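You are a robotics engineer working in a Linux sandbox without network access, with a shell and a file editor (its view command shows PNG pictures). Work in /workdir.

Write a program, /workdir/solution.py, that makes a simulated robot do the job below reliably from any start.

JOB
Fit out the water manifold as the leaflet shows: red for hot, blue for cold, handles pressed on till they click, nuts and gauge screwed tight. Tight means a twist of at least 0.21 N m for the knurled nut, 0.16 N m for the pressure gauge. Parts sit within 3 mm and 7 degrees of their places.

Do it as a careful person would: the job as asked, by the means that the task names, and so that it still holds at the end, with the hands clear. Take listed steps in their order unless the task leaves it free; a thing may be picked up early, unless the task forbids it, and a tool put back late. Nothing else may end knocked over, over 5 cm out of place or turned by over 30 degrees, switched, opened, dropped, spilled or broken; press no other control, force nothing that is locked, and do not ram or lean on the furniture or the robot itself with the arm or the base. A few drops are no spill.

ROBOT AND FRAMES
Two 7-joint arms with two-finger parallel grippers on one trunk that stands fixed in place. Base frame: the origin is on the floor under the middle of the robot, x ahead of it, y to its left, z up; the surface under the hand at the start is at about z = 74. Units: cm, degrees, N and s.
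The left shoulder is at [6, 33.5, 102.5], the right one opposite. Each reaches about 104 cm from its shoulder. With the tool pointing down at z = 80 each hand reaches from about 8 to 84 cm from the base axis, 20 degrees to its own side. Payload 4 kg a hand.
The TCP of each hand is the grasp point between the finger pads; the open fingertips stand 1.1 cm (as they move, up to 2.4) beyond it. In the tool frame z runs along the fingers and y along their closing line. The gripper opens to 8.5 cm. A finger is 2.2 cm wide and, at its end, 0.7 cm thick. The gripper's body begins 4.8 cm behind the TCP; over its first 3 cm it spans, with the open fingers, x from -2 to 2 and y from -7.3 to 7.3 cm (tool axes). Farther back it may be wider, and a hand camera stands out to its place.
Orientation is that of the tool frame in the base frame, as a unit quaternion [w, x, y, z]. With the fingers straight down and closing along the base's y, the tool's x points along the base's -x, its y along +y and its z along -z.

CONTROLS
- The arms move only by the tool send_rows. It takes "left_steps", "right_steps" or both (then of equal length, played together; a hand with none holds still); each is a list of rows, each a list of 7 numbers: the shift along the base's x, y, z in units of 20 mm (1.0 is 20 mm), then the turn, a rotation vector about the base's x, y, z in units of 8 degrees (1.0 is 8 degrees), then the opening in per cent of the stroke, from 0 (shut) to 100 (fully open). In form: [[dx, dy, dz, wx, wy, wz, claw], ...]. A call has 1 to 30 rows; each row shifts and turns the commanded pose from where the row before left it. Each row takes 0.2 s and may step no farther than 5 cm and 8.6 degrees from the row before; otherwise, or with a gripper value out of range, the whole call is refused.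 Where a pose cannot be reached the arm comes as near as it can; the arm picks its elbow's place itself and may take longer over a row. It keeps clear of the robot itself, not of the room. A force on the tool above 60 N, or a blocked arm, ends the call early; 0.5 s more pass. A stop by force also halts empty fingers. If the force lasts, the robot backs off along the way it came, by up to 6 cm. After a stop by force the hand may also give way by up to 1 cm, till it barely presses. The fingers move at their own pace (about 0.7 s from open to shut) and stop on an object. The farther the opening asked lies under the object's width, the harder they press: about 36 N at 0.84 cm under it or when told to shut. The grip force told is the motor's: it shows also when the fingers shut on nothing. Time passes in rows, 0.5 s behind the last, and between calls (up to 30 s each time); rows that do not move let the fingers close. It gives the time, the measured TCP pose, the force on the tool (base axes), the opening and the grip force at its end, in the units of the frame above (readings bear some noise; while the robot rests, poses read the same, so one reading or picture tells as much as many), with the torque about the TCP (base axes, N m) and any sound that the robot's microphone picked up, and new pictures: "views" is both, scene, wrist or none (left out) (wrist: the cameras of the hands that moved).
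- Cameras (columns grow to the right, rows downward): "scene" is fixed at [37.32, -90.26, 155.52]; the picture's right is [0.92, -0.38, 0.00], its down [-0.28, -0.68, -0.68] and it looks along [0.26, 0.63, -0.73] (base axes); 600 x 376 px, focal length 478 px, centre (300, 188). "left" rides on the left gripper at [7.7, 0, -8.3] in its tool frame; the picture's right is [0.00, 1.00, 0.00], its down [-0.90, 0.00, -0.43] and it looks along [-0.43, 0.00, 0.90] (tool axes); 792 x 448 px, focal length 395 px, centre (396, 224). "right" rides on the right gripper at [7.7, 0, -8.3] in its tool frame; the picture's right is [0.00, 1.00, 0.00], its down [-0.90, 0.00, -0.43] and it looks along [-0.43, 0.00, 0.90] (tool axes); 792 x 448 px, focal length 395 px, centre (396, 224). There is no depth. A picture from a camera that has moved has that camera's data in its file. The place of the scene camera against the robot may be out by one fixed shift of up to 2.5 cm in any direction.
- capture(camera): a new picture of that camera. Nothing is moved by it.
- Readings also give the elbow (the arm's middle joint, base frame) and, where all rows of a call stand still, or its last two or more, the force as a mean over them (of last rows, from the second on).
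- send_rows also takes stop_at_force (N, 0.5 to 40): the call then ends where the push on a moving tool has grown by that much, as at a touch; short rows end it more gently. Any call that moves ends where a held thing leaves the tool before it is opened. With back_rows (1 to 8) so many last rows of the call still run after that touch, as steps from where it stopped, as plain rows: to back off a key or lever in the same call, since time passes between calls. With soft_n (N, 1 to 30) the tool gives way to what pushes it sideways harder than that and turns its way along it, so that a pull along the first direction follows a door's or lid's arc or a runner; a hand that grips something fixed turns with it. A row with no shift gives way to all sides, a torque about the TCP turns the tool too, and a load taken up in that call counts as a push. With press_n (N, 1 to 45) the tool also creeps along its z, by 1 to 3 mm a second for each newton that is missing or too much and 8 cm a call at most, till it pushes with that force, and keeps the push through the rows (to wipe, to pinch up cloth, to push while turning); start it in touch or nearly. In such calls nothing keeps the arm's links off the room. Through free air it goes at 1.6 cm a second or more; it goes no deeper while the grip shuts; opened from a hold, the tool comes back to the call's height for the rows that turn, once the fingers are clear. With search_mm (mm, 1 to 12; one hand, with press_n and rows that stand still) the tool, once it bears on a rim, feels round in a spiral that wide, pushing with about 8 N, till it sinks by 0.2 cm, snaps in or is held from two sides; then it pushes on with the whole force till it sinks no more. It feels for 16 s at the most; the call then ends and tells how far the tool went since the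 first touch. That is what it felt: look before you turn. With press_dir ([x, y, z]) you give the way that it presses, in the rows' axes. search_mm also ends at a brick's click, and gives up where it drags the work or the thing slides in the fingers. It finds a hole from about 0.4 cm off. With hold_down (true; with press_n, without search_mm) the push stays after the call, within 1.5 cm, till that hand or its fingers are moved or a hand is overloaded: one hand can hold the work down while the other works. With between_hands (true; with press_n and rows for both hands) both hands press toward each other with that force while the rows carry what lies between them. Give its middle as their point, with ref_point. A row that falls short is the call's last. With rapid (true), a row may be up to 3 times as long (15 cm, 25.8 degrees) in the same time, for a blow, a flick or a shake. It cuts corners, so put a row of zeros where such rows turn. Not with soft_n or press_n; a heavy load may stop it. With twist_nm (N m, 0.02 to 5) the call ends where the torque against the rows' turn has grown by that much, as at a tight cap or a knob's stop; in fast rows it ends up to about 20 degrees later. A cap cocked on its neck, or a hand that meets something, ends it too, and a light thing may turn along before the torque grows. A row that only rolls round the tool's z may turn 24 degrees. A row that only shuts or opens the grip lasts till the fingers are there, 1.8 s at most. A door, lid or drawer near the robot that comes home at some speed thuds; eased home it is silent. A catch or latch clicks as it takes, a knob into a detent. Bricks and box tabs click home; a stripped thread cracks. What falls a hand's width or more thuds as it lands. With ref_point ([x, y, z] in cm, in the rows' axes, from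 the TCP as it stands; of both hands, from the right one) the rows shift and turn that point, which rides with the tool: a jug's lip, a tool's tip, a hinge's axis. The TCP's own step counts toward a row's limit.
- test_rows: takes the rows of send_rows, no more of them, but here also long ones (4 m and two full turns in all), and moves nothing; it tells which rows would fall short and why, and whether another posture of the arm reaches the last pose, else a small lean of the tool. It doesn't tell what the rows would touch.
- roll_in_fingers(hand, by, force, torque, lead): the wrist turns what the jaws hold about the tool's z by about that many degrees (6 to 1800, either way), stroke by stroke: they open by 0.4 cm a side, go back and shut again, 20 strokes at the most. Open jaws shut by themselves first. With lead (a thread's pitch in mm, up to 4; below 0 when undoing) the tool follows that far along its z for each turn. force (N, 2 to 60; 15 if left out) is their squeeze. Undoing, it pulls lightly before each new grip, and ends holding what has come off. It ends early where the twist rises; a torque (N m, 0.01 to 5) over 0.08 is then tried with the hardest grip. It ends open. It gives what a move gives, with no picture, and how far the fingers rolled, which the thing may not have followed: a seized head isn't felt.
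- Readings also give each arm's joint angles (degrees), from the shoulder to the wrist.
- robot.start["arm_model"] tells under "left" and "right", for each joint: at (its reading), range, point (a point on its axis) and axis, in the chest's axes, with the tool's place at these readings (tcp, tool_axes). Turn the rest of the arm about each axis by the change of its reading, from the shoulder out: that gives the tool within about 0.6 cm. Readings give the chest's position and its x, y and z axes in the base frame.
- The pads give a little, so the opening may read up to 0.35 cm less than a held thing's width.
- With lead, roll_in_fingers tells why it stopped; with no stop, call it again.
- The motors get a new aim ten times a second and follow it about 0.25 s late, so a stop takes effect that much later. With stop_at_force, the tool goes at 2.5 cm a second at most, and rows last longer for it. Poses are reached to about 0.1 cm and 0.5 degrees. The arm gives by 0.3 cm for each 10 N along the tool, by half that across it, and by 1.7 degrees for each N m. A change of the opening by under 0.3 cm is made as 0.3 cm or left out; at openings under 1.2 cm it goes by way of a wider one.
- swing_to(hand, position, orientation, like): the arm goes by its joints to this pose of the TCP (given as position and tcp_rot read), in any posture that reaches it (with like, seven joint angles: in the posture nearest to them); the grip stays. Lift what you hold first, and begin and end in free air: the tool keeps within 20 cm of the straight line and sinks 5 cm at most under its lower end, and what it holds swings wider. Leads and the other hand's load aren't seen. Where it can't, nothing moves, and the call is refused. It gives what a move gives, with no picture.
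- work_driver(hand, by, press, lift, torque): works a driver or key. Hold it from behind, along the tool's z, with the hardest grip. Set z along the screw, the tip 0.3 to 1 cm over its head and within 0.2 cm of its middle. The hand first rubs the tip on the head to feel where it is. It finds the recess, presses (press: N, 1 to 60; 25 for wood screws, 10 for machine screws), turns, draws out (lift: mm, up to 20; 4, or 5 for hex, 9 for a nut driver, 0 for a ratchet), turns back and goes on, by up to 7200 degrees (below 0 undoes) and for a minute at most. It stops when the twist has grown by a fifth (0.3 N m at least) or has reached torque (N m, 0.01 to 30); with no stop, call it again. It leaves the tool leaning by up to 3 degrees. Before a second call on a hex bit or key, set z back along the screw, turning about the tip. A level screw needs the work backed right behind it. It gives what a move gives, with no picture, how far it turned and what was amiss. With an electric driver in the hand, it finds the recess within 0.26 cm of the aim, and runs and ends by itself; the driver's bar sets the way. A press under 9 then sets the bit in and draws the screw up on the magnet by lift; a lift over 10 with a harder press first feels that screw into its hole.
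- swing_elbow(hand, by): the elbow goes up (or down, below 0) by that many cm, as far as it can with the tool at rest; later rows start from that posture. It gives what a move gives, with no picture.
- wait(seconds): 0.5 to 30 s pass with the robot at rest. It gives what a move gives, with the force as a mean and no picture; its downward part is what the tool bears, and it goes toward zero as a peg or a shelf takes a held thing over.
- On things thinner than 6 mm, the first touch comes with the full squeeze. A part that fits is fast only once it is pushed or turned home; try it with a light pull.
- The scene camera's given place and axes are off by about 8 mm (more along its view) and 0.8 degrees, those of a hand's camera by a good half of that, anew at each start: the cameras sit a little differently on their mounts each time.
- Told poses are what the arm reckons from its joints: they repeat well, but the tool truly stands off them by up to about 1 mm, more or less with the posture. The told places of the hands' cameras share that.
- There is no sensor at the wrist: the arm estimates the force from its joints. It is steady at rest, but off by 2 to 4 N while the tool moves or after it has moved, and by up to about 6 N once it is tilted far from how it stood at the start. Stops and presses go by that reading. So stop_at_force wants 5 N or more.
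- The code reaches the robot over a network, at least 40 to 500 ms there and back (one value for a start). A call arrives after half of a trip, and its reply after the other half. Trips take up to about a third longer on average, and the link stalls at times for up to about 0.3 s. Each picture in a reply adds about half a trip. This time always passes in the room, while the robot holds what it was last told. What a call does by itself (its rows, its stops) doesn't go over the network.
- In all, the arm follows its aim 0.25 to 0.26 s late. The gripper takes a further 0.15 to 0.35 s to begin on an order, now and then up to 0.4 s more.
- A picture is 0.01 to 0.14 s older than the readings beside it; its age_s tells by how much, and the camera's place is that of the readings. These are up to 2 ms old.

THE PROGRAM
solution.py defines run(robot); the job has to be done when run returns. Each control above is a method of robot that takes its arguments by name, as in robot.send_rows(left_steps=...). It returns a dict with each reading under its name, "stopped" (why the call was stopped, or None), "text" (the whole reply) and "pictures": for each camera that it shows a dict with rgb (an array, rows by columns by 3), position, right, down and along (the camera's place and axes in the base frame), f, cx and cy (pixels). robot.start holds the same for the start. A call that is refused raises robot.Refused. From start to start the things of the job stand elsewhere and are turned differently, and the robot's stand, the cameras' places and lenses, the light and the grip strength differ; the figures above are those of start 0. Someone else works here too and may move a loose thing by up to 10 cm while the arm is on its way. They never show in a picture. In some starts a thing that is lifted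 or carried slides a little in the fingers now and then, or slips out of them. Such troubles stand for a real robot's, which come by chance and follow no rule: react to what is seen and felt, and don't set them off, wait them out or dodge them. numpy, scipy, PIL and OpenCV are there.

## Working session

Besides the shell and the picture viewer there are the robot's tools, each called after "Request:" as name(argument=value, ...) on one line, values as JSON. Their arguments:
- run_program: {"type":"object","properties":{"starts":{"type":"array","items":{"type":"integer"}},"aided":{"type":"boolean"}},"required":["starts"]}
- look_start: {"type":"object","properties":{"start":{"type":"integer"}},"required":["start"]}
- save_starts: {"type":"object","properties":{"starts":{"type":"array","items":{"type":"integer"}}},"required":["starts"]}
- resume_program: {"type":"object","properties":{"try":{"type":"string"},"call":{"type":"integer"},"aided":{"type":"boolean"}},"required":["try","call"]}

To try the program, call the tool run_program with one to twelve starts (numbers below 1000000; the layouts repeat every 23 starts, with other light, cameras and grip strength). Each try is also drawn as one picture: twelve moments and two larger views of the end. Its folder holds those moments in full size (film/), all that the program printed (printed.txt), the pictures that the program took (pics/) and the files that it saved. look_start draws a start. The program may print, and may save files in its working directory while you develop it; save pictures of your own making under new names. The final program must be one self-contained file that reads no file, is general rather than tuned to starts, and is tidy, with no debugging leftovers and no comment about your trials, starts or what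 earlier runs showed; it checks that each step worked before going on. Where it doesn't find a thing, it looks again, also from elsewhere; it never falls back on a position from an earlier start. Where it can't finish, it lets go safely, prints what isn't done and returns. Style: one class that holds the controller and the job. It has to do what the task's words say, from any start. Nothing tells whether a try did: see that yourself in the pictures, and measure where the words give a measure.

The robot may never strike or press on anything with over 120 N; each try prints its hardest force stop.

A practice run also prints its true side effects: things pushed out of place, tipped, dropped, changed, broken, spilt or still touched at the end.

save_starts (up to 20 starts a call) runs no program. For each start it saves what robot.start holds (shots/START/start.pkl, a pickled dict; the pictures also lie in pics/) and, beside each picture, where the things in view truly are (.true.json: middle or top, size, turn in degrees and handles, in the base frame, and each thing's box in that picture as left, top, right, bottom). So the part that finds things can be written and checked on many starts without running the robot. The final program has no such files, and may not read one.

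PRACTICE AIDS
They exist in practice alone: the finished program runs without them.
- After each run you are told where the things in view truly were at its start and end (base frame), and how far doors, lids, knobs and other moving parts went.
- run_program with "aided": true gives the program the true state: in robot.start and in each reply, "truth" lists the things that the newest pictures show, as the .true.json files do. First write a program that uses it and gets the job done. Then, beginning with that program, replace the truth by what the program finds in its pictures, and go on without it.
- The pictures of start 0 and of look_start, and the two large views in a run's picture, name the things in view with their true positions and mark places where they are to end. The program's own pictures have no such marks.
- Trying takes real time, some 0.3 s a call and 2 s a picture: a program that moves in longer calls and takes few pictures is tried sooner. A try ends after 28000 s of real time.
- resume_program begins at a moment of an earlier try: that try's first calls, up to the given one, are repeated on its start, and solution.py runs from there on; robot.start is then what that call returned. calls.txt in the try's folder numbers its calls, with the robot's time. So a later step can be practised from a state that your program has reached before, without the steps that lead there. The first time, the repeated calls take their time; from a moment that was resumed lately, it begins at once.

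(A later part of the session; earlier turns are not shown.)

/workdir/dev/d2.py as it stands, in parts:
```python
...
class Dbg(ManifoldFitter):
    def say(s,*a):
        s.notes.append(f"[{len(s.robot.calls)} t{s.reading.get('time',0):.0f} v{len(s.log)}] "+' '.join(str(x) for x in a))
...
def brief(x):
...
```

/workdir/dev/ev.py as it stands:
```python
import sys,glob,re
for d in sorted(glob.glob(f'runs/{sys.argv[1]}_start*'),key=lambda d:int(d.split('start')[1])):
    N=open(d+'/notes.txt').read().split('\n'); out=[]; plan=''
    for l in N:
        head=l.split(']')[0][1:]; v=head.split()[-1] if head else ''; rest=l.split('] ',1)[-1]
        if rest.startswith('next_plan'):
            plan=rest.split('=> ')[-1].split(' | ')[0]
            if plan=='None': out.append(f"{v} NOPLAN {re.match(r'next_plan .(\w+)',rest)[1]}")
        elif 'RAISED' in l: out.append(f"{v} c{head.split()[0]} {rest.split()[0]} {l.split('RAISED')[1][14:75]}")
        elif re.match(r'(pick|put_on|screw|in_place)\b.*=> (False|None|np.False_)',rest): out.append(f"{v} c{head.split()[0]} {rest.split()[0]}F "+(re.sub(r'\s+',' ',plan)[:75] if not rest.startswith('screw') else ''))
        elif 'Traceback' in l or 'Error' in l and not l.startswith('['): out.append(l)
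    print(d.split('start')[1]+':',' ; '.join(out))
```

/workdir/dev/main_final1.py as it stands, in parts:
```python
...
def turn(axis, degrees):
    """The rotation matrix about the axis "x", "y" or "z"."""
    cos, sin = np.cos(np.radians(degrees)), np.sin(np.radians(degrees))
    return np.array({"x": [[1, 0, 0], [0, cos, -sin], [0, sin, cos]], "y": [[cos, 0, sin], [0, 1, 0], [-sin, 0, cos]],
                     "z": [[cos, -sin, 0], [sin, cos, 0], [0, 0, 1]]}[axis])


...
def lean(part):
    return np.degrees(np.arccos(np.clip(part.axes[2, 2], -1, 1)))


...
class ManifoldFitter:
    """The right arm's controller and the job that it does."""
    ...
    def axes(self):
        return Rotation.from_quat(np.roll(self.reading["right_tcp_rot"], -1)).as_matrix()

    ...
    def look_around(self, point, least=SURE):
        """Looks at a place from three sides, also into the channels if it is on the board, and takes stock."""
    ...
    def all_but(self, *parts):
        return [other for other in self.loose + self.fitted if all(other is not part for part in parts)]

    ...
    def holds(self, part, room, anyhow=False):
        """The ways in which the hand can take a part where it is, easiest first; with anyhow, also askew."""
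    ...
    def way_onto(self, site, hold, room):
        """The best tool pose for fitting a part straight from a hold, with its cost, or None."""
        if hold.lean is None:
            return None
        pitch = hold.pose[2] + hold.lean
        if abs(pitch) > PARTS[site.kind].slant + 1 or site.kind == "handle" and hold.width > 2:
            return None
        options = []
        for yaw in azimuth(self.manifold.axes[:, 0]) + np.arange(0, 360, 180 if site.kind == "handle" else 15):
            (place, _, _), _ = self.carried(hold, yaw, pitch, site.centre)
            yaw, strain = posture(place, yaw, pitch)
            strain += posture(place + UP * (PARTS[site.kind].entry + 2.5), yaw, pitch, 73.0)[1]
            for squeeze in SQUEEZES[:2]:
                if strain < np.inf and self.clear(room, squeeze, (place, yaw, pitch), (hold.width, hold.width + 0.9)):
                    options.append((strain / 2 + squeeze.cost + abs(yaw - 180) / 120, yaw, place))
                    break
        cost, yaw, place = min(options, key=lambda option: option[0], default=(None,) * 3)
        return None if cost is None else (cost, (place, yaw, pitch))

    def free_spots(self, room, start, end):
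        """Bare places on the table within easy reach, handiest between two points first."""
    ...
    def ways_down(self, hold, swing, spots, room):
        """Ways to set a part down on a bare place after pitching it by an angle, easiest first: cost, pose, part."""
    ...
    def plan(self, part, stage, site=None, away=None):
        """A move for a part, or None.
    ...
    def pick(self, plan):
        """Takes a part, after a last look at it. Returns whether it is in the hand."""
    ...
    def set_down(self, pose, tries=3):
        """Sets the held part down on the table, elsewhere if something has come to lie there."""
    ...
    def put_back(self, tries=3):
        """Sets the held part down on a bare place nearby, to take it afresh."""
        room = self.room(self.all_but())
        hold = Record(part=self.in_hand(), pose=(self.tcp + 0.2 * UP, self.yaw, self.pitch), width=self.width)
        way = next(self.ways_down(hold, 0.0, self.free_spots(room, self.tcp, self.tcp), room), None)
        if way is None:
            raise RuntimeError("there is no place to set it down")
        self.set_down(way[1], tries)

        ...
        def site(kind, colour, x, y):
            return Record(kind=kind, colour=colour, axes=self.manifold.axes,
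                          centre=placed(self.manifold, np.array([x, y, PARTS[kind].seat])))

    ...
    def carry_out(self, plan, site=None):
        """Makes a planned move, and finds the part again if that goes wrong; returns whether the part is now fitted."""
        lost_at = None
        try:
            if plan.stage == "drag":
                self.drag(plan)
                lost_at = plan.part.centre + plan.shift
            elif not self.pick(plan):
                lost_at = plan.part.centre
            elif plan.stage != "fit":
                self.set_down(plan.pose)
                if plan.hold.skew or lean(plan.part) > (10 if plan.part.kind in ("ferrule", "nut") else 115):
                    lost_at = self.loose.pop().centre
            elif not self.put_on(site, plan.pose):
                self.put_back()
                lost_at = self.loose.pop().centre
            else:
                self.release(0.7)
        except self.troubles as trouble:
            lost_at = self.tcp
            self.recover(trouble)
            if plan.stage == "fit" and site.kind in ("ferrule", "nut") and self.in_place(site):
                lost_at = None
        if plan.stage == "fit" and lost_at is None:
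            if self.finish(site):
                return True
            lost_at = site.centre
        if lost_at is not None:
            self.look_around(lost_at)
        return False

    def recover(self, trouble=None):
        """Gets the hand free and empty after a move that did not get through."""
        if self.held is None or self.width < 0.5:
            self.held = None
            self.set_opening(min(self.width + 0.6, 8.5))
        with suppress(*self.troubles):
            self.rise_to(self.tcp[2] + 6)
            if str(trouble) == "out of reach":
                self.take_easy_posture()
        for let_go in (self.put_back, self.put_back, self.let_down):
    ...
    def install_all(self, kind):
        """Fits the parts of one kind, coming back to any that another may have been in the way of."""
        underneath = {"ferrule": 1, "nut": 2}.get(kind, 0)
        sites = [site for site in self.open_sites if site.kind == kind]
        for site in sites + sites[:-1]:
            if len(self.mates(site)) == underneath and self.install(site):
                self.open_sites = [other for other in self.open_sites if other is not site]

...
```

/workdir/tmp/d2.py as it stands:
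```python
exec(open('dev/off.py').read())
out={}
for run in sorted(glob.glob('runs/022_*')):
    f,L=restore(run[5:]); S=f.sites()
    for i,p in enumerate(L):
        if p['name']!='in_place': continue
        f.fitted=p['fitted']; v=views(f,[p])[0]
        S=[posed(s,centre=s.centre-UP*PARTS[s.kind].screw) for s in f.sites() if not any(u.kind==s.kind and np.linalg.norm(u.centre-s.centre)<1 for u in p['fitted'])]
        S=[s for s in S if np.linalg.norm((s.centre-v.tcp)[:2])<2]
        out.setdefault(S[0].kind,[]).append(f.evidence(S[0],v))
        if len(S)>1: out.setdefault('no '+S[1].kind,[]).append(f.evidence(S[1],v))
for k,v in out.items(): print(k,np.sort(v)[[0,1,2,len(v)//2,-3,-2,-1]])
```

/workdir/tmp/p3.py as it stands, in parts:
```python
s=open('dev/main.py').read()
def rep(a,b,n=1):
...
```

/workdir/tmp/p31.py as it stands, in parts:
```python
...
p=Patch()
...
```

```bash
cd /workdir; python3 - <<'E'
s=open('dev/main.py').read()
def rep(a,b):
    global s
    assert s.count(a)==1,a
    s=s.replace(a,b)
rep('''        lost_at = None
        try:
            if plan.stage == "drag":''','''        lost_at = laid = None
        try:
            if plan.stage == "drag":''')
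rep('''("ferrule", "nut") else 115):
                    lost_at = self.loose.pop().centre
''','''("ferrule", "nut") else 115):
                    laid = self.loose.pop()
                    lost_at = laid.centre
''')
rep('''            self.look_around(lost_at)
        return False
''','''            self.look_around(lost_at)
        if laid:
            self.keep_heading(laid)
        return False

    def keep_heading(self, laid):
        """A nut on its side looks alike from both ends, so it is taken to point the way that it was laid."""
        for part in self.loose:
            same = part.kind == laid.kind == "nut" and np.linalg.norm(part.centre - laid.centre) < 5
            if same and 45 < lean(part) < 135 and part.axes[:, 2] @ laid.axes[:, 2] < -0.7:
                part.axes = part.axes @ turn("x", 180)
''')
open('dev/main.py','w').write(s)
E
diff dev/main_final1.py dev/main.py
cat > dev/d7.py <<'E'

LIMIT=1800
def _install_all(s,kind):
    if kind=='nut' and not getattr(s,'tipped',False):
        s.tipped=True
        for k in range(4):
            ups=[p for p in s.loose if p.kind=='nut' and lean(p)<10]
            for part in ups:
                room=s.room(s.all_but(part)); spots=s.free_spots(room,part.centre,part.centre)
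                found=next(((h,w) for h in s.holds(part,room) if h.lean is not None and h.cost<8 for sw in (-90,90) for w in islice(s.ways_down(h,sw,spots,room),1)),None)
                if not found: continue
                h,w=found
                try:
                    if not s.pick(Record(stage='stand',part=part,hold=h,pose=w[1])): s.look_around(part.centre); break
                    s.set_down(w[1]); laid=s.loose.pop(); s.look_around(laid.centre)
                    s.say('TIPPED',brief(laid),[(brief(p),round(float(p.axes[:,2]@laid.axes[:,2]),2)) for p in s.loose if np.linalg.norm(p.centre-laid.centre)<8])
                except s.troubles as t:
                    at=s.tcp; s.recover(t); s.look_around(at)
                break
    return ManifoldFitter.install_all(s,kind)
Dbg.install_all=_install_all
def _keep(s,laid):
    near=lambda:[(brief(p),round(float(p.axes[:,2]@laid.axes[:,2]),2)) for p in s.loose if np.linalg.norm(p.centre-laid.centre)<8]
    a=near(); ManifoldFitter.keep_heading(s,laid); s.say('KEEP',brief(laid),a,'->',near())
Dbg.keep_heading=_keep
E
cat dev/main.py dev/d2.py dev/d7.py > solution.py; python3 -c "import ast;ast.parse(open('solution.py').read())"
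```

```text
1619c1619
<         lost_at = None
---
>         lost_at = laid = None
1629c1629,1630
<                     lost_at = self.loose.pop().centre
---
>                     laid = self.loose.pop()
>                     lost_at = laid.centre
1645a1647,1648
>         if laid:
>             self.keep_heading(laid)
1646a1650,1656
> 
>     def keep_heading(self, laid):
>         """A nut on its side looks alike from both ends, so it is taken to point the way that it was laid."""
>         for part in self.loose:
>             same = part.kind == laid.kind == "nut" and np.linalg.norm(part.centre - laid.centre) < 5
>             if same and 45 < lean(part) < 135 and part.axes[:, 2] @ laid.axes[:, 2] < -0.7:
>                 part.axes = part.axes @ turn("x", 180)
```

Request:
run_program(starts=[401,403,406,408], aided=true)

```text
start 401: the program ran to its end; ended at 1950 s after 793 calls; force stops 0; side effects: none; picture: runs/039_start401/film.png
truly, at the start (base frame, cm): red pipe middle [55.5, 3.7, 78.1], turned -90.0 degrees; ferrule middle [55.8, -43.4, 74.5], turned -158.0 degrees; red pipe middle [65.5, 3.7, 78.1], turned -90.0 degrees; ferrule middle [50.2, -40.3, 74.5], turned 66.0 degrees; blue pipe middle [70.5, 3.7, 78.1], turned -90.0 degrees; ferrule middle [79.2, -29.7, 74.5], turned 132.0 degrees; blue pipe middle [60.5, 3.7, 78.1], turned -90.0 degrees; ferrule middle [74.2, -44.4, 74.5], turned -100.0 degrees; knurled nut middle [51.3, -12.8, 75.2], turned 93.0 degrees; red valve handle middle [78.2, -47.7, 74.8], turned 178.0 degrees; knurled nut middle [78.3, -5.3, 75.2], turned 98.0 degrees; red valve handle middle [68.5, -53.9, 74.8], turned 30.0 degrees; knurled nut middle [62.2, -3.3, 75.2], turned -31.0 degrees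; blue valve handle middle [61.5, -44.7, 74.8], turned 22.0 degrees; knurled nut middle [51.4, -19.3, 75.2], turned 157.0 degrees; blue valve handle middle [56.0, -50.6, 74.8], turned 178.0 degrees
truly, at the end (base frame, cm): red pipe middle [62.5, -12.7, 82.2], turned -137.0 degrees; red pipe middle [62.5, -19.3, 82.2], turned -67.0 degrees; ferrule middle [62.6, -12.7, 81.0], turned 66.0 degrees; blue pipe middle [62.5, -34.3, 82.2], turned -107.0 degrees; ferrule middle [62.5, -34.4, 81.0], turned 129.0 degrees; blue pipe middle [62.5, -27.7, 82.2], turned -38.0 degrees; ferrule middle [62.4, -27.7, 81.0], turned -52.0 degrees; knurled nut middle [62.5, -19.3, 80.7], turned 173.0 degrees; red valve handle middle [68.3, -19.3, 81.3], turned -90.0 degrees; knurled nut middle [62.5, -12.7, 80.7], turned 29.0 degrees; red valve handle middle [68.3, -12.7, 81.3], turned -90.0 degrees; knurled nut middle [62.5, -27.7, 80.7], turned -108.0 degrees; blue valve handle middle [68.3, -34.3, 81.3], turned -90.0 degrees; knurled nut middle [62.5, -34.3, 80.7], turned -127.0 degrees; blue valve handle middle [68.3, -27.7, 81.3], turned 90.0 degrees; pressure gauge middle [73.0, -23.5, 81.7], turned -47.0 degrees

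start 403: the program ran to its end; ended at 2283 s after 832 calls; force stops 0; side effects: none; picture: runs/039_start403/film.png
truly, at the start (base frame, cm): red pipe middle [50.5, 3.7, 78.1], turned -90.0 degrees; ferrule middle [51.5, -17.2, 74.5], turned -178.0 degrees; red pipe middle [60.5, 3.7, 78.1], turned -90.0 degrees; ferrule middle [60.8, -42.8, 74.5], turned -149.0 degrees; blue pipe middle [65.5, 3.7, 78.1], turned -90.0 degrees; ferrule middle [75.8, -31.7, 74.5], turned 81.0 degrees; blue pipe middle [55.5, 3.7, 78.1], turned -90.0 degrees; ferrule middle [46.2, -26.6, 74.5], turned -97.0 degrees; knurled nut middle [44.9, -4.7, 75.2], turned 12.0 degrees; red valve handle middle [41.7, -44.3, 74.8], turned -103.0 degrees; knurled nut middle [56.8, 10.8, 75.2], turned 104.0 degrees; red valve handle middle [35.8, -46.9, 74.8], turned -2.0 degrees; knurled nut middle [40.4, -20.3, 75.2], turned 88.0 degrees; blue valve handle middle [52.3, -26.6, 74.8], turned 143.0 degrees; knurled nut middle [63.4, 10.9, 75.2], turned -68.0 degrees; blue valve handle middle [70.5, -50.0, 74.8], turned -92.0 degrees
truly, at the end (base frame, cm): red pipe middle [57.5, -12.7, 82.2], turned -136.0 degrees; ferrule middle [57.5, -34.4, 81.0], turned -173.0 degrees; red pipe middle [57.5, -19.3, 82.2], turned -90.0 degrees; ferrule middle [57.6, -12.7, 81.0], turned -154.0 degrees; blue pipe middle [57.5, -34.3, 82.2], turned 82.0 degrees; blue pipe middle [57.5, -27.7, 82.2], turned -106.0 degrees; ferrule middle [57.5, -19.3, 81.0], turned -126.0 degrees; knurled nut middle [57.5, -34.3, 80.7], turned 169.0 degrees; red valve handle middle [63.3, -19.3, 81.3], turned 90.0 degrees; knurled nut middle [57.5, -27.7, 80.7], turned -14.0 degrees; red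 valve handle middle [63.3, -12.7, 81.3], turned -90.0 degrees; knurled nut middle [57.5, -12.7, 80.7], turned -34.0 degrees; blue valve handle middle [63.3, -34.3, 81.3], turned -90.0 degrees; knurled nut middle [57.5, -19.3, 80.7], turned -108.0 degrees; blue valve handle middle [63.3, -27.7, 81.3], turned -90.0 degrees; pressure gauge middle [68.0, -23.5, 81.7], turned 104.0 degrees

start 406: the program ran to its end; ended at 1974 s after 763 calls; force stops 0; side effects: none; picture: runs/039_start406/film.png
truly, at the start (base frame, cm): red pipe middle [50.5, 8.7, 78.1], turned -90.0 degrees; ferrule middle [76.7, -43.7, 74.5], turned -132.0 degrees; red pipe middle [60.5, 8.7, 78.1], turned -90.0 degrees; ferrule middle [49.3, -22.3, 74.5], turned -115.0 degrees; blue pipe middle [65.5, 8.7, 78.1], turned -90.0 degrees; ferrule middle [41.2, -33.1, 74.5], turned -105.0 degrees; blue pipe middle [55.5, 8.7, 78.1], turned -90.0 degrees; ferrule middle [58.6, -41.6, 74.5], turned -35.0 degrees; knurled nut middle [80.3, 10.7, 75.2], turned -170.0 degrees; red valve handle middle [43.9, -40.5, 74.8], turned -109.0 degrees; knurled nut middle [75.4, 1.6, 75.2], turned -93.0 degrees; red valve handle middle [75.4, -28.5, 74.8], turned 93.0 degrees; knurled nut middle [53.6, 1.8, 75.2], turned -96.0 degrees; blue valve handle middle [47.0, -48.8, 74.8], turned 96.0 degrees; knurled nut middle [64.5, 14.0, 75.2], turned 172.0 degrees; blue valve handle middle [64.1, -46.1, 74.8], turned 84.0 degrees
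truly, at the end (base frame, cm): red pipe middle [57.5, -7.7, 82.2], turned -147.0 degrees; red pipe middle [57.5, -14.3, 82.2], turned -89.0 degrees; blue pipe middle [57.5, -29.3, 82.2], turned -67.0 degrees; blue pipe middle [57.5, -22.7, 82.2], turned -90.0 degrees; knurled nut middle [57.5, -22.7, 80.7], turned -78.0 degrees; red valve handle middle [63.3, -7.7, 81.3], turned 90.0 degrees; knurled nut middle [57.5, -14.3, 80.7], turned -104.0 degrees; red valve handle middle [63.3, -14.3, 81.3], turned -90.0 degrees; knurled nut middle [57.5, -29.3, 80.7], turned -64.0 degrees; blue valve handle middle [63.3, -22.7, 81.3], turned -90.0 degrees; knurled nut middle [57.5, -7.7, 80.7], turned 80.0 degrees; blue valve handle middle [63.3, -29.3, 81.3], turned -90.0 degrees; pressure gauge middle [68.0, -18.5, 81.7], turned -82.0 degrees; leg socket middle [50.5, 70.8, 75.8], turned -90.0 degrees; manifold leaflet middle [89.5, -18.0, 87.3], turned -89.0 degrees; locking pin middle [49.5, 33.4, 76.7], turned -90.0 degrees

start 408: the program ran to its end; ended at 3472 s after 1350 calls; force stops 0; side effects: none; picture: runs/039_start408/film.png
truly, at the start (base frame, cm): red pipe middle [55.5, 8.7, 78.1], turned -90.0 degrees; ferrule middle [52.5, -27.4, 74.5], turned -6.0 degrees; red pipe middle [65.5, 8.7, 78.1], turned -90.0 degrees; ferrule middle [75.3, -38.3, 74.5], turned -101.0 degrees; blue pipe middle [70.5, 8.7, 78.1], turned -90.0 degrees; ferrule middle [60.7, -48.2, 74.5], turned -133.0 degrees; blue pipe middle [60.5, 8.7, 78.1], turned -90.0 degrees; ferrule middle [52.5, -42.4, 74.5], turned 40.0 degrees; knurled nut middle [49.2, -7.9, 75.2], turned -101.0 degrees; red valve handle middle [73.5, -47.1, 74.8], turned 119.0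 degrees; knurled nut middle [39.8, -8.6, 75.2], turned -96.0 degrees; red valve handle middle [79.1, -19.4, 74.8], turned 112.0 degrees; knurled nut middle [68.3, 0.9, 75.2], turned 148.0 degrees; blue valve handle middle [49.0, -33.3, 74.8], turned 76.0 degrees; knurled nut middle [63.0, 14.5, 75.2], turned -147.0 degrees; blue valve handle middle [81.3, -45.5, 74.8], turned 176.0 degrees
truly, at the end (base frame, cm): red pipe middle [62.5, -7.7, 82.2], turned -138.0 degrees; red pipe middle [62.5, -14.3, 82.2], turned -120.0 degrees; blue pipe middle [62.5, -29.3, 82.2], turned -119.0 degrees; blue pipe middle [62.4, -22.6, 82.2], turned -56.0 degrees; knurled nut middle [62.5, -22.6, 82.7], turned -124.0 degrees; red valve handle middle [68.3, -7.7, 81.3], turned -90.0 degrees; knurled nut middle [62.5, -29.3, 80.7], turned 168.0 degrees; red valve handle middle [68.3, -14.3, 81.3], turned -90.0 degrees; knurled nut middle [62.5, -14.3, 80.7], turned 117.0 degrees; blue valve handle middle [68.3, -22.7, 81.3], turned -90.0 degrees; knurled nut middle [62.5, -7.7, 80.7], turned 121.0 degrees; blue valve handle middle [68.3, -29.3, 81.3], turned -90.0 degrees; pressure gauge middle [73.0, -18.5, 81.7], turned -132.0 degrees; manifold leaflet middle [94.6, -18.5, 87.3], turned -90.0 degrees; leg socket middle [55.5, 70.8, 75.8], turned -90.0 degrees; locking pin middle [54.5, 33.4, 76.7], turned -90.0 degrees
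Not done: the plain nut at [ 62.5 -22.6  81.2]
```

```bash
cd /workdir; cp dev/main_final1.py solution.py; python3 dev/ev.py 039 | cut -c1-2500; for s in 401 403 406 408; do echo == $s; grep -E "TIPPED|KEEP" runs/039_start$s/notes.txt | cut -c1-220; done
```

```text
401: v60 c506 put_onF <fit nut[41.83 6.78 75.58] l90 s0.67 hold[141. -45.] sk0 -> [ 61.5 -19.6 82 ; v66 c610 put_onF <fit nut[ 50.75 -22.47 75.58] l90 s0.69 hold[101. -45.] sk0 -> [ 61.5 -27.4
403: v53 c402 set_down 'out of reach') ; v67 c657 put_onF <fit nut[44.35 -5.15 75.58] l90 s0.76 hold[300. -39.] sk0 -> [ 56.7 -35.1 8 ; v67 c657 put_back 'there is no place to set it down') ; v68 c668 in_placeF <fit nut[44.35 -5.15 75.58] l90 s0.76 hold[300. -39.] sk0 -> [ 56.7 -35.1 8 ; v74 c696 put_onF <fit nut[ 45.77 -35.18 75.21] l0 s0.67 hold[180. 0.] sk0 -> [ 57.4 -34.3 83 ; v78 c707 pickF <stand nut[ 57.63 -46.86 75.2 ] l180 s0.70 hold[105. 45.] sk0 -> [ 60.2 -49 ; v86 c735 put_on 'the part slipped out of the fingers') ; v87 c739 in_placeF <fit nut[ 59.48 -50.16 75.58] l90 s0.75 hold[61. 45.] sk0 -> [ 57. -35.1 82 ; v91 c751 put_on 'the part slipped out of the fingers') ; v92 c755 in_placeF <fit nut[ 60.19 -46.54 75.2 ] l0 s0.79 hold[225. 0.] sk0 -> [ 57.4 -34.3 83
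406: v59 c458 pickF <fit nut[40.16 13. 75.58] l90 s0.72 hold[140. -45.] sk0 -> [ 56.5 -14.4 82. ; v75 c631 pickF <fit nut[40.02 18.07 75.58] l90 s0.66 hold[71. 45.] sk0 -> [ 57. -30.2 82.7 ; v79 c661 put_onF <fit nut[40.05 18.08 75.58] l90 s0.74 hold[71. 45.] sk0 -> [ 57. -30.2 82.7
408: v37 c300 put_on 'the part slipped out of the fingers') ; v38 c304 in_placeF <fit ferrule[ 52.54 -42.35 74.5 ] l0 s0.78 hold[180. 0.] sk0 -> [62.4 -7.6  ; v50 c376 set_down 'the part slipped out of the fingers') ; v70 c578 pickF <fit nut[36.66 -4.03 75.58] l90 s0.72 hold[323. 45.] sk0 -> [ 61.5 -22.4 82 ; v74 c584 pickF <fit nut[51.67 -0.48 75.58] l90 s0.69 hold[279. 45.] sk0 -> [ 61.5 -22.4 82 ; v78 c615 put_onF <fit nut[51.73 -0.45 75.58] l90 s0.69 hold[100. -39.] sk0 -> [ 61.4 -22.3 8 ; v78 c615 put_back 'there is no place to set it down') ; v78 c616 put_back 'there is no place to set it down') ; v78 c616 put_back 'there is no place to set it down') ; v79 c748 screwF  ; v80 c750 in_placeF <fit nut[51.73 -0.45 75.58] l90 s0.69 hold[100. -39.] sk0 -> [ 61.4 -22.3 8 ; v88 c785 put_onF <fit nut[36.62 -4.03 75.58] l90 s0.66 hold[140. -45.] sk0 -> [ 61.5 -22.4 8 ; v96 c841 put_onF <fit nut[ 51.35 -22.76 75.58] l90 s0.75 hold[279. 45.] sk0 -> [ 61.5 -22.4  ; v100 c876 put_onF <fit nut[ 69.78 -42.17 75.2 ] l0 s0.81 hold[225. 0.] sk0 -> [ 62.5 -22.6 83 ; v104 c909 put_onF <fit nut[ 50.83 -22.26 75.2 ] l0 s0.82 hold[240. 0.] sk0 -> [ 62.5 -22.6 83 ; v108 c939 put_onF <fit nut[ 50.79 -21.72 75.2 ] l0 s0.81 hold[255. 0.] sk0 -> [ 62.5 -22.6 83 ; v112 c972 put_onF <fit nut[ 50.79 -22.28 75.2 ] l0 s0.82 hold[240. 0.] sk0 -> [ 62.5 -22.6 83 ; v116 c1008 put_onF <fit nut[ 50.85 -23.21 75.2 ] l0 s0.82 hold[240. 0.] sk0 -> [ 62.5 -22.6 83 ; v120 c1042 put_onF <fit nut[ 50.84 -21.75 75.2 ] l0 s0.81 hold[255.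 0.] sk0 -> [ 62.5 -22.6 83 ; v125 NOPLAN nut ; v168 NOPLAN nut ; v211 NOPLAN nut ; v211 NOPLAN nut ; v258 NOPLAN nut ; v301 NOPLAN nut
== 401
[386 t820 v49] TIPPED nut[ 50.71 -22.55  75.58] l90 s0.90 [('nut[ 50.71 -22.48  75.58] l90 s0.77', -1.0)]
[405 t863 v53] TIPPED nut[41.69  6.53 75.6 ] l91 s0.82 [('nut[41.86  6.77 75.58] l90 s0.74', -1.0)]
[426 t911 v57] TIPPED nut[44.82 -5.32 75.58] l90 s0.81 [('nut[45.04 -5.12 75.58] l90 s0.73', -1.0)]
[642 t1533 v73] KEEP nut[ 50.68 -10.15  75.58] l90 s0.74 [('nut[ 50.69 -10.18  75.58] l90 s0.74', 1.0)] -> [('nut[ 50.69 -10.18  75.58] l90 s0.74', 1.0)]
[729 t1769 v79] KEEP nut[ 50.69 -27.89  75.58] l90 s0.77 [('nut[ 50.76 -27.91  75.58] l90 s0.78', 1.0)] -> [('nut[ 50.76 -27.91  75.58] l90 s0.78', 1.0)]
== 403
[369 t878 v48] TIPPED nut[44.55 -5.   75.58] l90 s0.83 [('nut[44.4  -5.16 75.58] l90 s0.68', -1.0)]
[388 t927 v52] TIPPED nut[39.71 13.06 75.58] l90 s0.74 [('nut[39.96 13.2  75.58] l90 s0.71', 1.0)]
[430 t1054 v60] TIPPED nut[35.51 -0.56 75.58] l90 s0.80 [('nut[35.32 -0.69 75.58] l90 s0.71', 1.0)]
[727 t1972 v85] KEEP nut[ 59.48 -50.24  75.59] l91 s0.69 [('nut[ 59.48 -50.16  75.58] l90 s0.75', 1.0)] -> [('nut[ 59.48 -50.16  75.58] l90 s0.75', 1.0)]
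== 406
[359 t776 v48] TIPPED nut[40.2  13.03 75.59] l90 s0.92 [('nut[40.23 13.02 75.58] l90 s0.71', 1.0)]
[378 t833 v52] TIPPED nut[46.27 -0.75 75.58] l90 s0.91 [('nut[46.13 -0.94 75.58] l90 s0.74', 1.0)]
[398 t880 v56] TIPPED nut[37.31  3.23 75.58] l90 s0.87 [('nut[37.4   3.54 75.58] l90 s0.67', -1.0)]
[549 t1330 v68] KEEP nut[40.54  5.53 75.21] l1 s0.70 [('nut[40.56  5.59 75.2 ] l180 s0.75', -1.0)] -> [('nut[40.56  5.59 75.2 ] l180 s0.75', -1.0)]
[568 t1379 v72] KEEP nut[43.05  1.26 75.59] l90 s0.75 [('nut[42.67  0.99 75.58] l90 s0.74', 1.0)] -> [('nut[42.67  0.99 75.58] l90 s0.74', 1.0)]
[692 t1751 v86] KEEP nut[ 57.54 -45.52  75.59] l89 s0.76 [('nut[ 57.42 -45.43  75.58] l90 s0.77', 1.0)] -> [('nut[ 57.42 -45.43  75.58] l90 s0.77', 1.0)]
== 408
[402 t850 v57] TIPPED nut[51.49 -0.51 75.58] l90 s0.73 [('nut[51.73 -0.45 75.58] l90 s0.73', -1.0)]
[423 t904 v61] TIPPED nut[37.74 -4.93 75.59] l90 s0.76 []
[443 t950 v65] TIPPED nut[45.35 11.29 75.58] l90 s0.83 [('nut[45.1  10.97 75.58] l90 s0.70', 1.0)]
[817 t2011 v95] KEEP nut[ 50.8  -22.72  75.58] l90 s0.72 [('nut[ 51.35 -22.76  75.58] l90 s0.75', 1.0)] -> [('nut[ 51.35 -22.76  75.58] l90 s0.75', 1.0)]
```

```bash
cd /workdir; n=$(grep -n TIPPED runs/039_start408/notes.txt | tail -1 | cut -d: -f1); tail -n +$n runs/039_start408/notes.txt | grep -v "set_down  =>\|pick  => True" | sed 's/  */ /g' | cut -c1-190 | head -120
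```

```text
[443 t950 v65] TIPPED nut[45.35 11.29 75.58] l90 s0.83 [('nut[45.1 10.97 75.58] l90 s0.70', 1.0)]
[443 t950 v65] next_plan (nut[62.44 -7.62 81.2 ] l0) => <fit nut[62.95 14.55 75.2 ] l0 s0.82 hold[240. -12.] sk0 -> [62.2 -7.5 83.1][150. -12.]> | tcp [40.74 12.4 93.56] w 8.49
[456 t979 v66] put_on => True | tcp [62.21 -7.45 83.07] w 3.09
[509 t1142 v66] screw => True | tcp [62.4 -7.64 82.73] w 3.81
[511 t1144 v67] in_place (nut[62.44 -7.62 80.7 ] l0) => True | tcp [62.48 -7.68 89.19] w 3.81
[511 t1144 v67] finish (nut[62.44 -7.62 81.2 ] l0) => True | tcp [62.48 -7.68 89.19] w 3.81
[511 t1144 v67] install (nut[62.44 -7.62 81.2 ] l0) => True | tcp [62.48 -7.68 89.19] w 3.81
[511 t1144 v67] next_plan (nut[ 62.45 -14.22 81.2 ] l0) => <fit nut[45.1 10.97 75.58] l90 s0.70 hold[138. -58.] sk0 -> [ 62.1 -14.9 82.9][60. 32.]> | tcp [62.48 -7.68 89.19] w 3.81
[522 t1172 v68] put_on => True | tcp [ 62.07 -14.93 83.02] w 3.03
[574 t1335 v68] screw => True | tcp [ 62.4 -14.25 82.81] w 3.81
[576 t1337 v69] in_place (nut[ 62.45 -14.22 80.7 ] l0) => True | tcp [ 62.51 -14.25 89.18] w 3.81
[576 t1337 v69] finish (nut[ 62.45 -14.22 81.2 ] l0) => True | tcp [ 62.51 -14.25 89.18] w 3.81
[576 t1337 v69] install (nut[ 62.45 -14.22 81.2 ] l0) => True | tcp [ 62.51 -14.25 89.18] w 3.81
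[576 t1337 v69] next_plan (nut[ 62.47 -22.62 81.2 ] l0) => <fit nut[36.66 -4.03 75.58] l90 s0.72 hold[323. 45.] sk0 -> [ 61.5 -22.4 82.7][165. -45.]> | tcp [ 62.51 -14.25 89.18] w 3.81
[578 t1343 v70] pick => False | tcp [35.43 -3.19 80.7 ] w 4.8
[583 t1357 v73] look_around ([36.66 -4.03 75.58]) => () | tcp [32.18 -2.59 93.57] w 8.49
[583 t1357 v73] next_plan (nut[ 62.47 -22.62 81.2 ] l0) => <fit nut[51.67 -0.48 75.58] l90 s0.69 hold[279. 45.] sk0 -> [ 61.5 -22.4 82.7][165. -45.]> | tcp [32.18 -2.59 93.57] w 8.49
[584 t1361 v74] pick => False | tcp [51.51 1.01 80.71] w 4.8
[588 t1373 v77] look_around ([51.67 -0.48 75.58]) => (nut[61.1 20.08 75.2 ] l180 s0.09) | tcp [47.44 1.65 93.54] w 8.49
[588 t1373 v77] next_plan (nut[ 62.47 -22.62 81.2 ] l0) => <fit nut[51.73 -0.45 75.58] l90 s0.69 hold[100. -39.] sk0 -> [ 61.4 -22.3 82.6][345. 51.]> | tcp [47.44 1.65 93.54] w 8.49
[606 t1430 v78] press (10) => None | tcp [ 61.57 -22.09 84.15] w 3.12
[613 t1452 v78] press (10) => None | tcp [ 61.5 -22.11 84.14] w 3.12
[615 t1454 v78] put_on => False | tcp [ 61.53 -22.02 88.92] w 3.12
[615 t1454 v78] put_back () RAISED RuntimeError('there is no place to set it down')
[616 t1456 v78] put_back () RAISED RuntimeError('there is no place to set it down')
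[616 t1456 v78] put_back () RAISED RuntimeError('there is no place to set it down')
[620 t1468 v78] let_down () => None | tcp [ 61.53 -22.06 90.16] w 4.29
[620 t1468 v78] recover (there is no place to set it down) => None | tcp [ 61.53 -22.06 90.16] w 4.29
[621 t1471 v79] in_place (nut[ 62.47 -22.62 81.2 ] l0) => True | tcp [ 62.52 -22.67 89.58] w 4.29
[748 t1837 v79] screw => False | tcp [ 62.54 -22.58 82.8 ] w 3.81
[750 t1839 v80] in_place (nut[ 62.47 -22.62 80.7 ] l0) => False | tcp [ 62.41 -22.63 89.14] w 3.81
[750 t1839 v80] finish (nut[ 62.47 -22.62 81.2 ] l0) => False | tcp [ 62.41 -22.63 89.14] w 3.81
[759 t1859 v87] look_around ([ 62.47 -22.62 81.2 ]) => (gauge[ 83.82 -17.83 76.3 ] l0 s0.33,ferrule[ 49.18 -53. 75.09] l90 s0.30,nut[ 63.4 -20.95 77.38] l90 s0.26,ferrule[64.67 6.79 74.5 ] l
[759 t1859 v87] next_plan (nut[ 62.47 -22.62 81.2 ] l0) => <fit nut[36.62 -4.03 75.58] l90 s0.66 hold[140. -45.] sk0 -> [ 61.5 -22.4 82.7][345. 45.]> | tcp [ 57.05 -25.94 91.28] w 8.52
[775 t1917 v88] press (10) => None | tcp [ 62.06 -22.78 86.69] w 3.09
[783 t1935 v88] press (10) => None | tcp [ 61.8 -22.73 86.65] w 3.09
[785 t1937 v88] put_on => False | tcp [ 61.84 -22.76 88.98] w 3.09
[791 t1947 v88] put_back () => None | tcp [ 49.79 -22.41 76.79] w 4.29
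[797 t1964 v91] look_around ([ 50.71 -22.74 75.21]) => (nut[ 26.13 -17.17 75.58] l90 s0.34,ferrule[ 39.85 -52.94 74.5 ] l0 s0.27,nut[ 67.98 -28.86 77. ] l0 s-0.12) | tcp [ 47.52 -19.23 93.57
[797 t1964 v91] next_plan (nut[ 62.47 -22.62 81.2 ] l0) => <stand nut[ 50.59 -22.83 75.2 ] l180 s0.72 hold[285. 45.] sk0 -> [ 51. -24.1 76.5][280. -45.]> | tcp [ 47.52 -19.23 93.57] w 8.52
[817 t2011 v95] look_around ([ 50.8 -22.72 75.58]) => (nut[ 25.98 -16.83 75.58] l90 s0.37,ferrule[ 39.92 -52.99 74.5 ] l0 s0.28,ferrule[25.53 1.57 75.09] l90 s0.24,nut[ 68.15 -28.89 77. ] l0
[817 t2011 v95] KEEP nut[ 50.8 -22.72 75.58] l90 s0.72 [('nut[ 51.35 -22.76 75.58] l90 s0.75', 1.0)] -> [('nut[ 51.35 -22.76 75.58] l90 s0.75', 1.0)]
[817 t2011 v95] next_plan (nut[ 62.47 -22.62 81.2 ] l0) => <fit nut[ 51.35 -22.76 75.58] l90 s0.75 hold[279. 45.] sk0 -> [ 61.5 -22.4 82.7][165. -45.]> | tcp [ 47.63 -19.12 93.61] w 8.52
[833 t2059 v96] press (10) => None | tcp [ 61.37 -22.46 86.45] w 3.03
[839 t2085 v96] press (10) => None | tcp [ 61.95 -22.83 86.45] w 3.03
[841 t2087 v96] put_on => False | tcp [ 61.82 -22.97 89.04] w 3.03
[847 t2104 v96] put_back () => None | tcp [ 69.25 -43.03 76.5 ] w 4.29
[852 t2120 v99] look_around ([ 69.73 -42.22 75.2 ]) => (none) | tcp [ 67.98 -37.79 93.57] w 8.52
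[852 t2120 v99] next_plan (nut[ 62.47 -22.62 81.2 ] l0) => <fit nut[ 69.78 -42.17 75.2 ] l0 s0.81 hold[225. 0.] sk0 -> [ 62.5 -22.6 83.3][210. 0.]> | tcp [ 67.98 -37.79 93.57] w 8.52
[866 t2159 v100] press (10) => None | tcp [ 62.2 -22.07 87.03] w 3.15
[874 t2187 v100] press (10) => None | tcp [ 61.59 -22.37 86.82] w 3.09
[876 t2190 v100] put_on => False | tcp [ 61.46 -22.36 89.63] w 3.09
[881 t2197 v100] put_back () => None | tcp [ 50.78 -22.26 77.21] w 4.35
[885 t2208 v103] look_around ([ 50.77 -22.26 75.21]) => (nut[ 26.18 -17.1 75.58] l90 s0.36,ferrule[25.36 1.85 75.09] l90 s0.27,ferrule[ 39.92 -52.85 74.5 ] l0 s0.21,nut[ 68.23 -28.96 77. ] l
[885 t2208 v103] next_plan (nut[ 62.47 -22.62 81.2 ] l0) => <fit nut[ 50.83 -22.26 75.2 ] l0 s0.82 hold[240. 0.] sk0 -> [ 62.5 -22.6 83.3][210. 0.]> | tcp [ 47.63 -18.74 93.6 ] w 8.52
[901 t2248 v104] press (10) => None | tcp [ 61.85 -22.51 86.99] w 3.03
[907 t2274 v104] press (10) => None | tcp [ 63.14 -21.83 86.95] w 3.03
[909 t2276 v104] put_on => False | tcp [ 63.19 -21.81 89.62] w 3.03
[914 t2284 v104] put_back () => None | tcp [ 50.77 -21.73 77.12] w 4.29
[918 t2295 v107] look_around ([ 50.77 -21.72 75.21]) => (nut[ 25.98 -16.48 75.58] l90 s0.37,ferrule[25.22 2.19 75.09] l90 s0.31) | tcp [ 47.59 -18.14 93.61] w 8.52
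[918 t2295 v107] next_plan (nut[ 62.47 -22.62 81.2 ] l0) => <fit nut[ 50.79 -21.72 75.2 ] l0 s0.81 hold[255. 0.] sk0 -> [ 62.5 -22.6 83.3][210. 0.]> | tcp [ 47.59 -18.14 93.61] w 8.52
[931 t2333 v108] press (10) => None | tcp [ 61.84 -22.81 87.01] w 3.03
[937 t2359 v108] press (10) => None | tcp [ 62.93 -22.16 86.94] w 3.03
[939 t2361 v108] put_on => False | tcp [ 62.94 -22.26 89.62] w 3.03
[944 t2369 v108] put_back () => None | tcp [ 50.77 -22.24 77.17] w 4.29
[948 t2380 v111] look_around ([ 50.74 -22.26 75.21]) => (nut[ 26.02 -16.91 75.58] l90 s0.36,ferrule[25.42 1.82 75.09] l90 s0.27,ferrule[ 39.87 -52.8 74.5 ] l0 s0.23,nut[ 68.02 -28.88 77. ] l
[948 t2380 v111] next_plan (nut[ 62.47 -22.62 81.2 ] l0) => <fit nut[ 50.79 -22.28 75.2 ] l0 s0.82 hold[240. 0.] sk0 -> [ 62.5 -22.6 83.3][210. 0.]> | tcp [ 47.58 -18.74 93.59] w 8.49
[962 t2418 v112] press (10) => None | tcp [ 61.93 -22.07 87.19] w 3.03
[970 t2447 v112] press (10) => None | tcp [ 61.91 -23.04 87.01] w 3.03
[972 t2449 v112] put_on => False | tcp [ 61.85 -23.14 89.7 ] w 3.03
[977 t2456 v112] put_back () => None | tcp [ 50.77 -23.26 77.35] w 4.29
[982 t2468 v115] look_around ([ 50.75 -23.27 75.2 ]) => (ferrule[ 39.85 -53.32 74.5 ] l0 s0.29,ferrule[ 25.08 -10.72 75.09] l90 s0.07) | tcp [ 47.69 -19.61 93.63] w 8.52
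[982 t2468 v115] next_plan (nut[ 62.47 -22.62 81.2 ] l0) => <fit nut[ 50.85 -23.21 75.2 ] l0 s0.82 hold[240. 0.] sk0 -> [ 62.5 -22.6 83.3][210. 0.]> | tcp [ 47.69 -19.61 93.63] w 8.52
[998 t2509 v116] press (10) => None | tcp [ 62.33 -21.92 87.43] w 3.03
[1006 t2538 v116] press (10) => None | tcp [ 62.52 -21.88 87.02] w 3.03
[1008 t2540 v116] put_on => False | tcp [ 62.49 -21.82 89.69] w 3.03
[1013 t2548 v116] put_back () => None | tcp [ 50.81 -21.76 77.17] w 4.35
[1017 t2558 v119] look_around ([ 50.78 -21.76 75.21]) => (nut[ 26.08 -16.16 75.58] l90 s0.35,ferrule[25.57 1.79 75.09] l90 s0.20) | tcp [ 47.58 -18.29 93.49] w 8.49
[1017 t2558 v119] next_plan (nut[ 62.47 -22.62 81.2 ] l0) => <fit nut[ 50.84 -21.75 75.2 ] l0 s0.81 hold[255. 0.] sk0 -> [ 62.5 -22.6 83.3][210. 0.]> | tcp [ 47.58 -18.29 93.49] w 8.49
[1032 t2598 v120] press (10) => None | tcp [ 61.78 -23.32 87.06] w 3.03
[1040 t2626 v120] press (10) => None | tcp [ 61.92 -22.14 86.97] w 3.03
[1042 t2628 v120] put_on => False | tcp [ 61.9 -22.2 89.65] w 3.03
[1047 t2635 v120] put_back () => None | tcp [ 50.81 -22.23 77.14] w 4.29
[1052 t2647 v123] look_around ([ 50.8 -22.25 75.22]) => (ferrule[ 39.94 -52.84 74.5 ] l0 s0.21,nut[ 68.3 -28.93 77. ] l0 s-0.12) | tcp [ 47.58 -18.7 93.65] w 8.49
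[1052 t2647 v123] install (nut[ 62.47 -22.62 81.2 ] l0) => False | tcp [ 47.58 -18.7 93.65] w 8.49
[1052 t2647 v123] next_plan (nut[ 62.48 -29.22 81.2 ] l0) => <fit nut[ 50.87 -22.22 75.2 ] l0 s0.82 hold[240. 0.] sk0 -> [ 62.5 -29.2 83.3][210. 0.]> | tcp [ 47.58 -18.7 93.65] w 8.49
[1066 t2672 v124] put_on => True | tcp [ 62.41 -29.27 83.27] w 3.12
[1112 t2812 v124] screw => True | tcp [ 62.52 -29.18 82.78] w 3.81
[1114 t2814 v125] in_place (nut[ 62.48 -29.22 80.7 ] l0) => True | tcp [ 62.48 -29.19 89.15] w 3.81
[1114 t2814 v125] finish (nut[ 62.48 -29.22 81.2 ] l0) => True | tcp [ 62.48 -29.19 89.15] w 3.81
[1114 t2814 v125] install (nut[ 62.48 -29.22 81.2 ] l0) => True | tcp [ 62.48 -29.19 89.15] w 3.81
[1114 t2814 v125] next_plan (nut[ 62.47 -22.62 81.2 ] l0) => None | tcp [ 62.48 -29.19 89.15] w 3.81
[1145 t2895 v153] look_around ([ 62.57 -22.45 81.72],0.66) => (gauge[ 83.88 -18.38 76.3 ] l0 s0.32,ferrule[ 49.08 -53.18 75.09] l90 s0.31,gauge[ 53.81 -52.7 76.5 ] l90 s0.25,nut[ 62.62 -22.4
[1149 t2907 v156] look_around ([ 84.14 -19.27 76.3 ],0.66) => (nut[ 72.18 -51.51 75.2 ] l180 s0.26,ferrule[58.33 6.62 75.09] l90 s0.22,ferrule[ 68.83 -53.28 75.09] l90 s0.17,nut[72.97 -7.68 
[1152 t2917 v159] look_around ([70.59 9.8 76.5 ],0.66) => (nut[86.06 0.04 75.58] l90 s0.44,ferrule[62.33 36.6 75.09] l90 s0.01,none) | tcp [65.09 6.4 93.55] w 8.52
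[1155 t2932 v162] look_around ([ 25.53 -18.02 75.58],0.66) => (nut[ 31.34 -52.64 75.58] l90 s0.16) | tcp [ 21.2 -16.19 93.55] w 8.52
[1162 t2952 v165] look_around ([ 41.69 -52.33 75.58],0.66) => () | tcp [ 41.68 -47.57 93.6 ] w 8.52
[1167 t2965 v168] look_around ([ 59.82 -52.76 76.3 ],0.66) => (none,none) | tcp [ 59.21 -48.03 93.55] w 8.52
[1167 t2965 v168] clear_up => None | tcp [ 59.21 -48.03 93.55] w 8.52
[1167 t2965 v168] look_everywhere (0.66) => None | tcp [ 59.21 -48.03 93.55] w 8.52
[1167 t2965 v168] next_plan (nut[ 62.47 -22.62 81.2 ] l0) => None | tcp [ 59.21 -48.03 93.55] w 8.52
[1200 t3048 v196] look_around ([ 62.56 -22.51 81.63],0.52) => (nut[ 62.91 -22.24 82.35] l160 s0.46,gauge[ 64.51 -22.84 78.3 ] l90 s0.33,ferrule[ 49.27 -53.13 75.09] l90 s0.30,gauge[ 83.82 -1
[1203 t3059 v199] look_around ([ 83.84 -17.58 76.3 ],0.52) => (ferrule[ 69.69 -52.89 74.5 ] l0 s0.06,nut[73.02 -7.63 77. ] l0 s-0.12) | tcp [ 77.49 -16.4 93.58] w 8.52
[1208 t3076 v202] look_around ([ 25.87 -18.04 75.58],0.52) => () | tcp [ 21.53 -16.1 93.63] w 8.52
[1215 t3095 v205] look_around ([ 42.01 -52.22 75.58],0.52) => () | tcp [ 41.9 -47.5 93.6] w 8.52
[1219 t3107 v208] look_around ([ 58.68 -51.48 76.5 ],0.52) => (none) | tcp [ 57.91 -46.89 93.61] w 8.52
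[1223 t3118 v211] look_around ([ 67.88 -34.01 74.75],0.52) => (none) | tcp [ 65.64 -29.76 93.59] w 8.52
[1223 t3118 v211] clear_up => None | tcp [ 65.64 -29.76 93.59] w 8.52
[1223 t3118 v211] look_everywhere (0.52) => None | tcp [ 65.64 -29.76 93.59] w 8.52
[1223 t3118 v211] next_plan (nut[ 62.47 -22.62 81.2 ] l0) => None | tcp [ 65.64 -29.76 93.59] w 8.52
[1223 t3118 v211] install (nut[ 62.47 -22.62 81.2 ] l0) => False | tcp [ 65.64 -29.76 93.59] w 8.52
[1223 t3118 v211] next_plan (nut[ 62.47 -22.62 81.2 ] l0) => None | tcp [ 65.64 -29.76 93.59] w 8.52
[1257 t3205 v239] look_around ([ 62.56 -22.46 81.69],0.66) => (ferrule[ 49.07 -53.12 75.09] l90 s0.31,gauge[ 83.88 -19.38 76.3 ] l0 s0.29,gauge[ 64.45 -21.91 78.3 ] l90 s0.26,gauge[ 53.35 -5
[1261 t3218 v242] look_around ([ 84.59 -20.11 75.9 ],0.66) => (nut[ 73.47 -51.25 75.2 ] l0 s0.23,nut[72.88 -7.49 77. ] l0 s-0.12,nut[ 72.82 -13.75 77. ] l0 s-0.12) | tcp [ 78.29 -18.48 93.58
[1267 t3237 v245] look_around ([ 25.6 -18.24 75.58],0.66) => () | tcp [ 21.25 -16.35 93.54] w 8.52
[1272 t3254 v248] look_around ([ 41.86 -52.2 75.58],0.66) => () | tcp [ 41.76 -47.44 93.58] w 8.52
[1276 t3266 v251] look_around ([ 60.18 -52.93 76.3 ],0.66) => (none,none) | tcp [ 59.54 -48.21 93.54] w 8.52
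[1287 t3291 v258] look_around ([ 73.11 -13.11 77. ],0.66) => (gauge[ 83.92 -16.8 76.3 ] l0 s0.21,nut[73.1 -7.61 77. ] l0 s-0.12,nut[ 73.1 -13.21 77. ] l0 s-0.12) | tcp [ 57.01 -18.41 91.24] 
[1287 t3291 v258] clear_up => None | tcp [ 57.01 -18.41 91.24] w 8.52
[1287 t3291 v258] look_everywhere (0.66) => None | tcp [ 57.01 -18.41 91.24] w 8.52
```

```bash
cd /workdir; python3 - <<'E'
s=open('dev/main.py').read()
def rep(a,b):
    global s
    assert s.count(a)==1,a
    s=s.replace(a,b)
rep('''        """The best tool pose for fitting a part straight from a hold, with its cost, or None."""
        if hold.lean is None:
            return None
''','''        """The best tool pose for fitting a part straight from a hold, with its cost, or None.

        A nut on its side has to be stood up first: only then does it show which end is which.
        """
        if hold.lean is None or site.kind == "nut" and lean(hold.part) > 45:
            return None
''')
rep('''        way = next(self.ways_down(hold, 0.0, self.free_spots(room, self.tcp, self.tcp), room), None)
        if way is None:
''','''        spots = self.free_spots(room, self.tcp, self.tcp)
        way = next((way for share in (0.0, 0.2, 0.5, 1.0)
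                    for way in self.ways_down(hold, -share * self.pitch, spots, room)), None)
        if way is None:
''')
rep('''        """Sets the held part down on a bare place nearby, to take it afresh."""''',
    '''        """Sets the held part down on a bare place nearby, to take it afresh; with less pitch if need be."""''')
open('dev/main.py','w').write(s)
E
diff dev/main_final1.py dev/main.py; awk 'length>120' dev/main.py | wc -l; for f in d3 d4 d5 d6; do echo "-- $f"; grep -v "^$" dev/$f.py | head -8 | cut -c1-160; done; cat dev/main.py dev/d2.py dev/d7.py > solution.py; python3 -c "import ast;ast.parse(open('solution.py').read())"
```

```text
1230,1231c1230,1234
<         """The best tool pose for fitting a part straight from a hold, with its cost, or None."""
<         if hold.lean is None:
---
>         """The best tool pose for fitting a part straight from a hold, with its cost, or None.
> 
>         A nut on its side has to be stood up first: only then does it show which end is which.
>         """
>         if hold.lean is None or site.kind == "nut" and lean(hold.part) > 45:
1475c1478
<         """Sets the held part down on a bare place nearby, to take it afresh."""
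---
>         """Sets the held part down on a bare place nearby, to take it afresh; with less pitch if need be."""
1478c1481,1483
<         way = next(self.ways_down(hold, 0.0, self.free_spots(room, self.tcp, self.tcp), room), None)
---
>         spots = self.free_spots(room, self.tcp, self.tcp)
>         way = next((way for share in (0.0, 0.2, 0.5, 1.0)
>                     for way in self.ways_down(hold, -share * self.pitch, spots, room)), None)
1619c1624
<         lost_at = None
---
>         lost_at = laid = None
1629c1634,1635
<                     lost_at = self.loose.pop().centre
---
>                     laid = self.loose.pop()
>                     lost_at = laid.centre
1645a1652,1653
>         if laid:
>             self.keep_heading(laid)
1646a1655,1661
> 
>     def keep_heading(self, laid):
>         """A nut on its side looks alike from both ends, so it is taken to point the way that it was laid."""
>         for part in self.loose:
>             same = part.kind == laid.kind == "nut" and np.linalg.norm(part.centre - laid.centre) < 5
>             if same and 45 < lean(part) < 135 and part.axes[:, 2] @ laid.axes[:, 2] < -0.7:
>                 part.axes = part.axes @ turn("x", 180)
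0
-- d3
RNG=np.random.default_rng()
def _travel(s,goal,width=None,**o):
    if s.held and RNG.random()<DROP and getattr(s,'drops',0)<MAXDROP and not getattr(s.held,'dropped',0):
        s.drops=getattr(s,'drops',0)+1
        path=s.route(goal,width)
        if path[0][0][2]>s.tcp[2]+0.3: s.move(path[:1],stride=2.5)
        rows=s.rows_along(path[1:])+s.still(4); k=int(RNG.integers(0,len(rows)-3)); c=min(100,(s.held.width+0.8)/0.0852)
        kind=s.held.kind; s.held=None
-- d4
RNG=np.random.default_rng()
def _put_on(s,site,pose):
    n=getattr(s,'dropped',None)
    if n is None: n=s.dropped=set(); s.spots=[]
    if id(site) not in n and RNG.random()<CHANCE.get(site.kind,0):
        n.add(id(site))
        own=RNG.random()<OWN
        for _ in range(30):
-- d5
_study=Dbg.study_scene
def study(s):
    _study(s); s.look_everywhere()
Dbg.study_scene=study
-- d6
def job(s):
    s.study_scene()
    part=min(s.loose,key=lambda q:np.linalg.norm(q.centre[:2]-[39.6,-37.3]))
    if part.kind=='ferrule':
        for k in range(2):
            s.look_around(part.centre); s.say('J',s.reading['right_joint angles'])
            part=min(s.loose,key=lambda q:np.linalg.norm(q.centre-part.centre))
            plan=s.plan(part,'shift'); s.say(brief(plan))
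```

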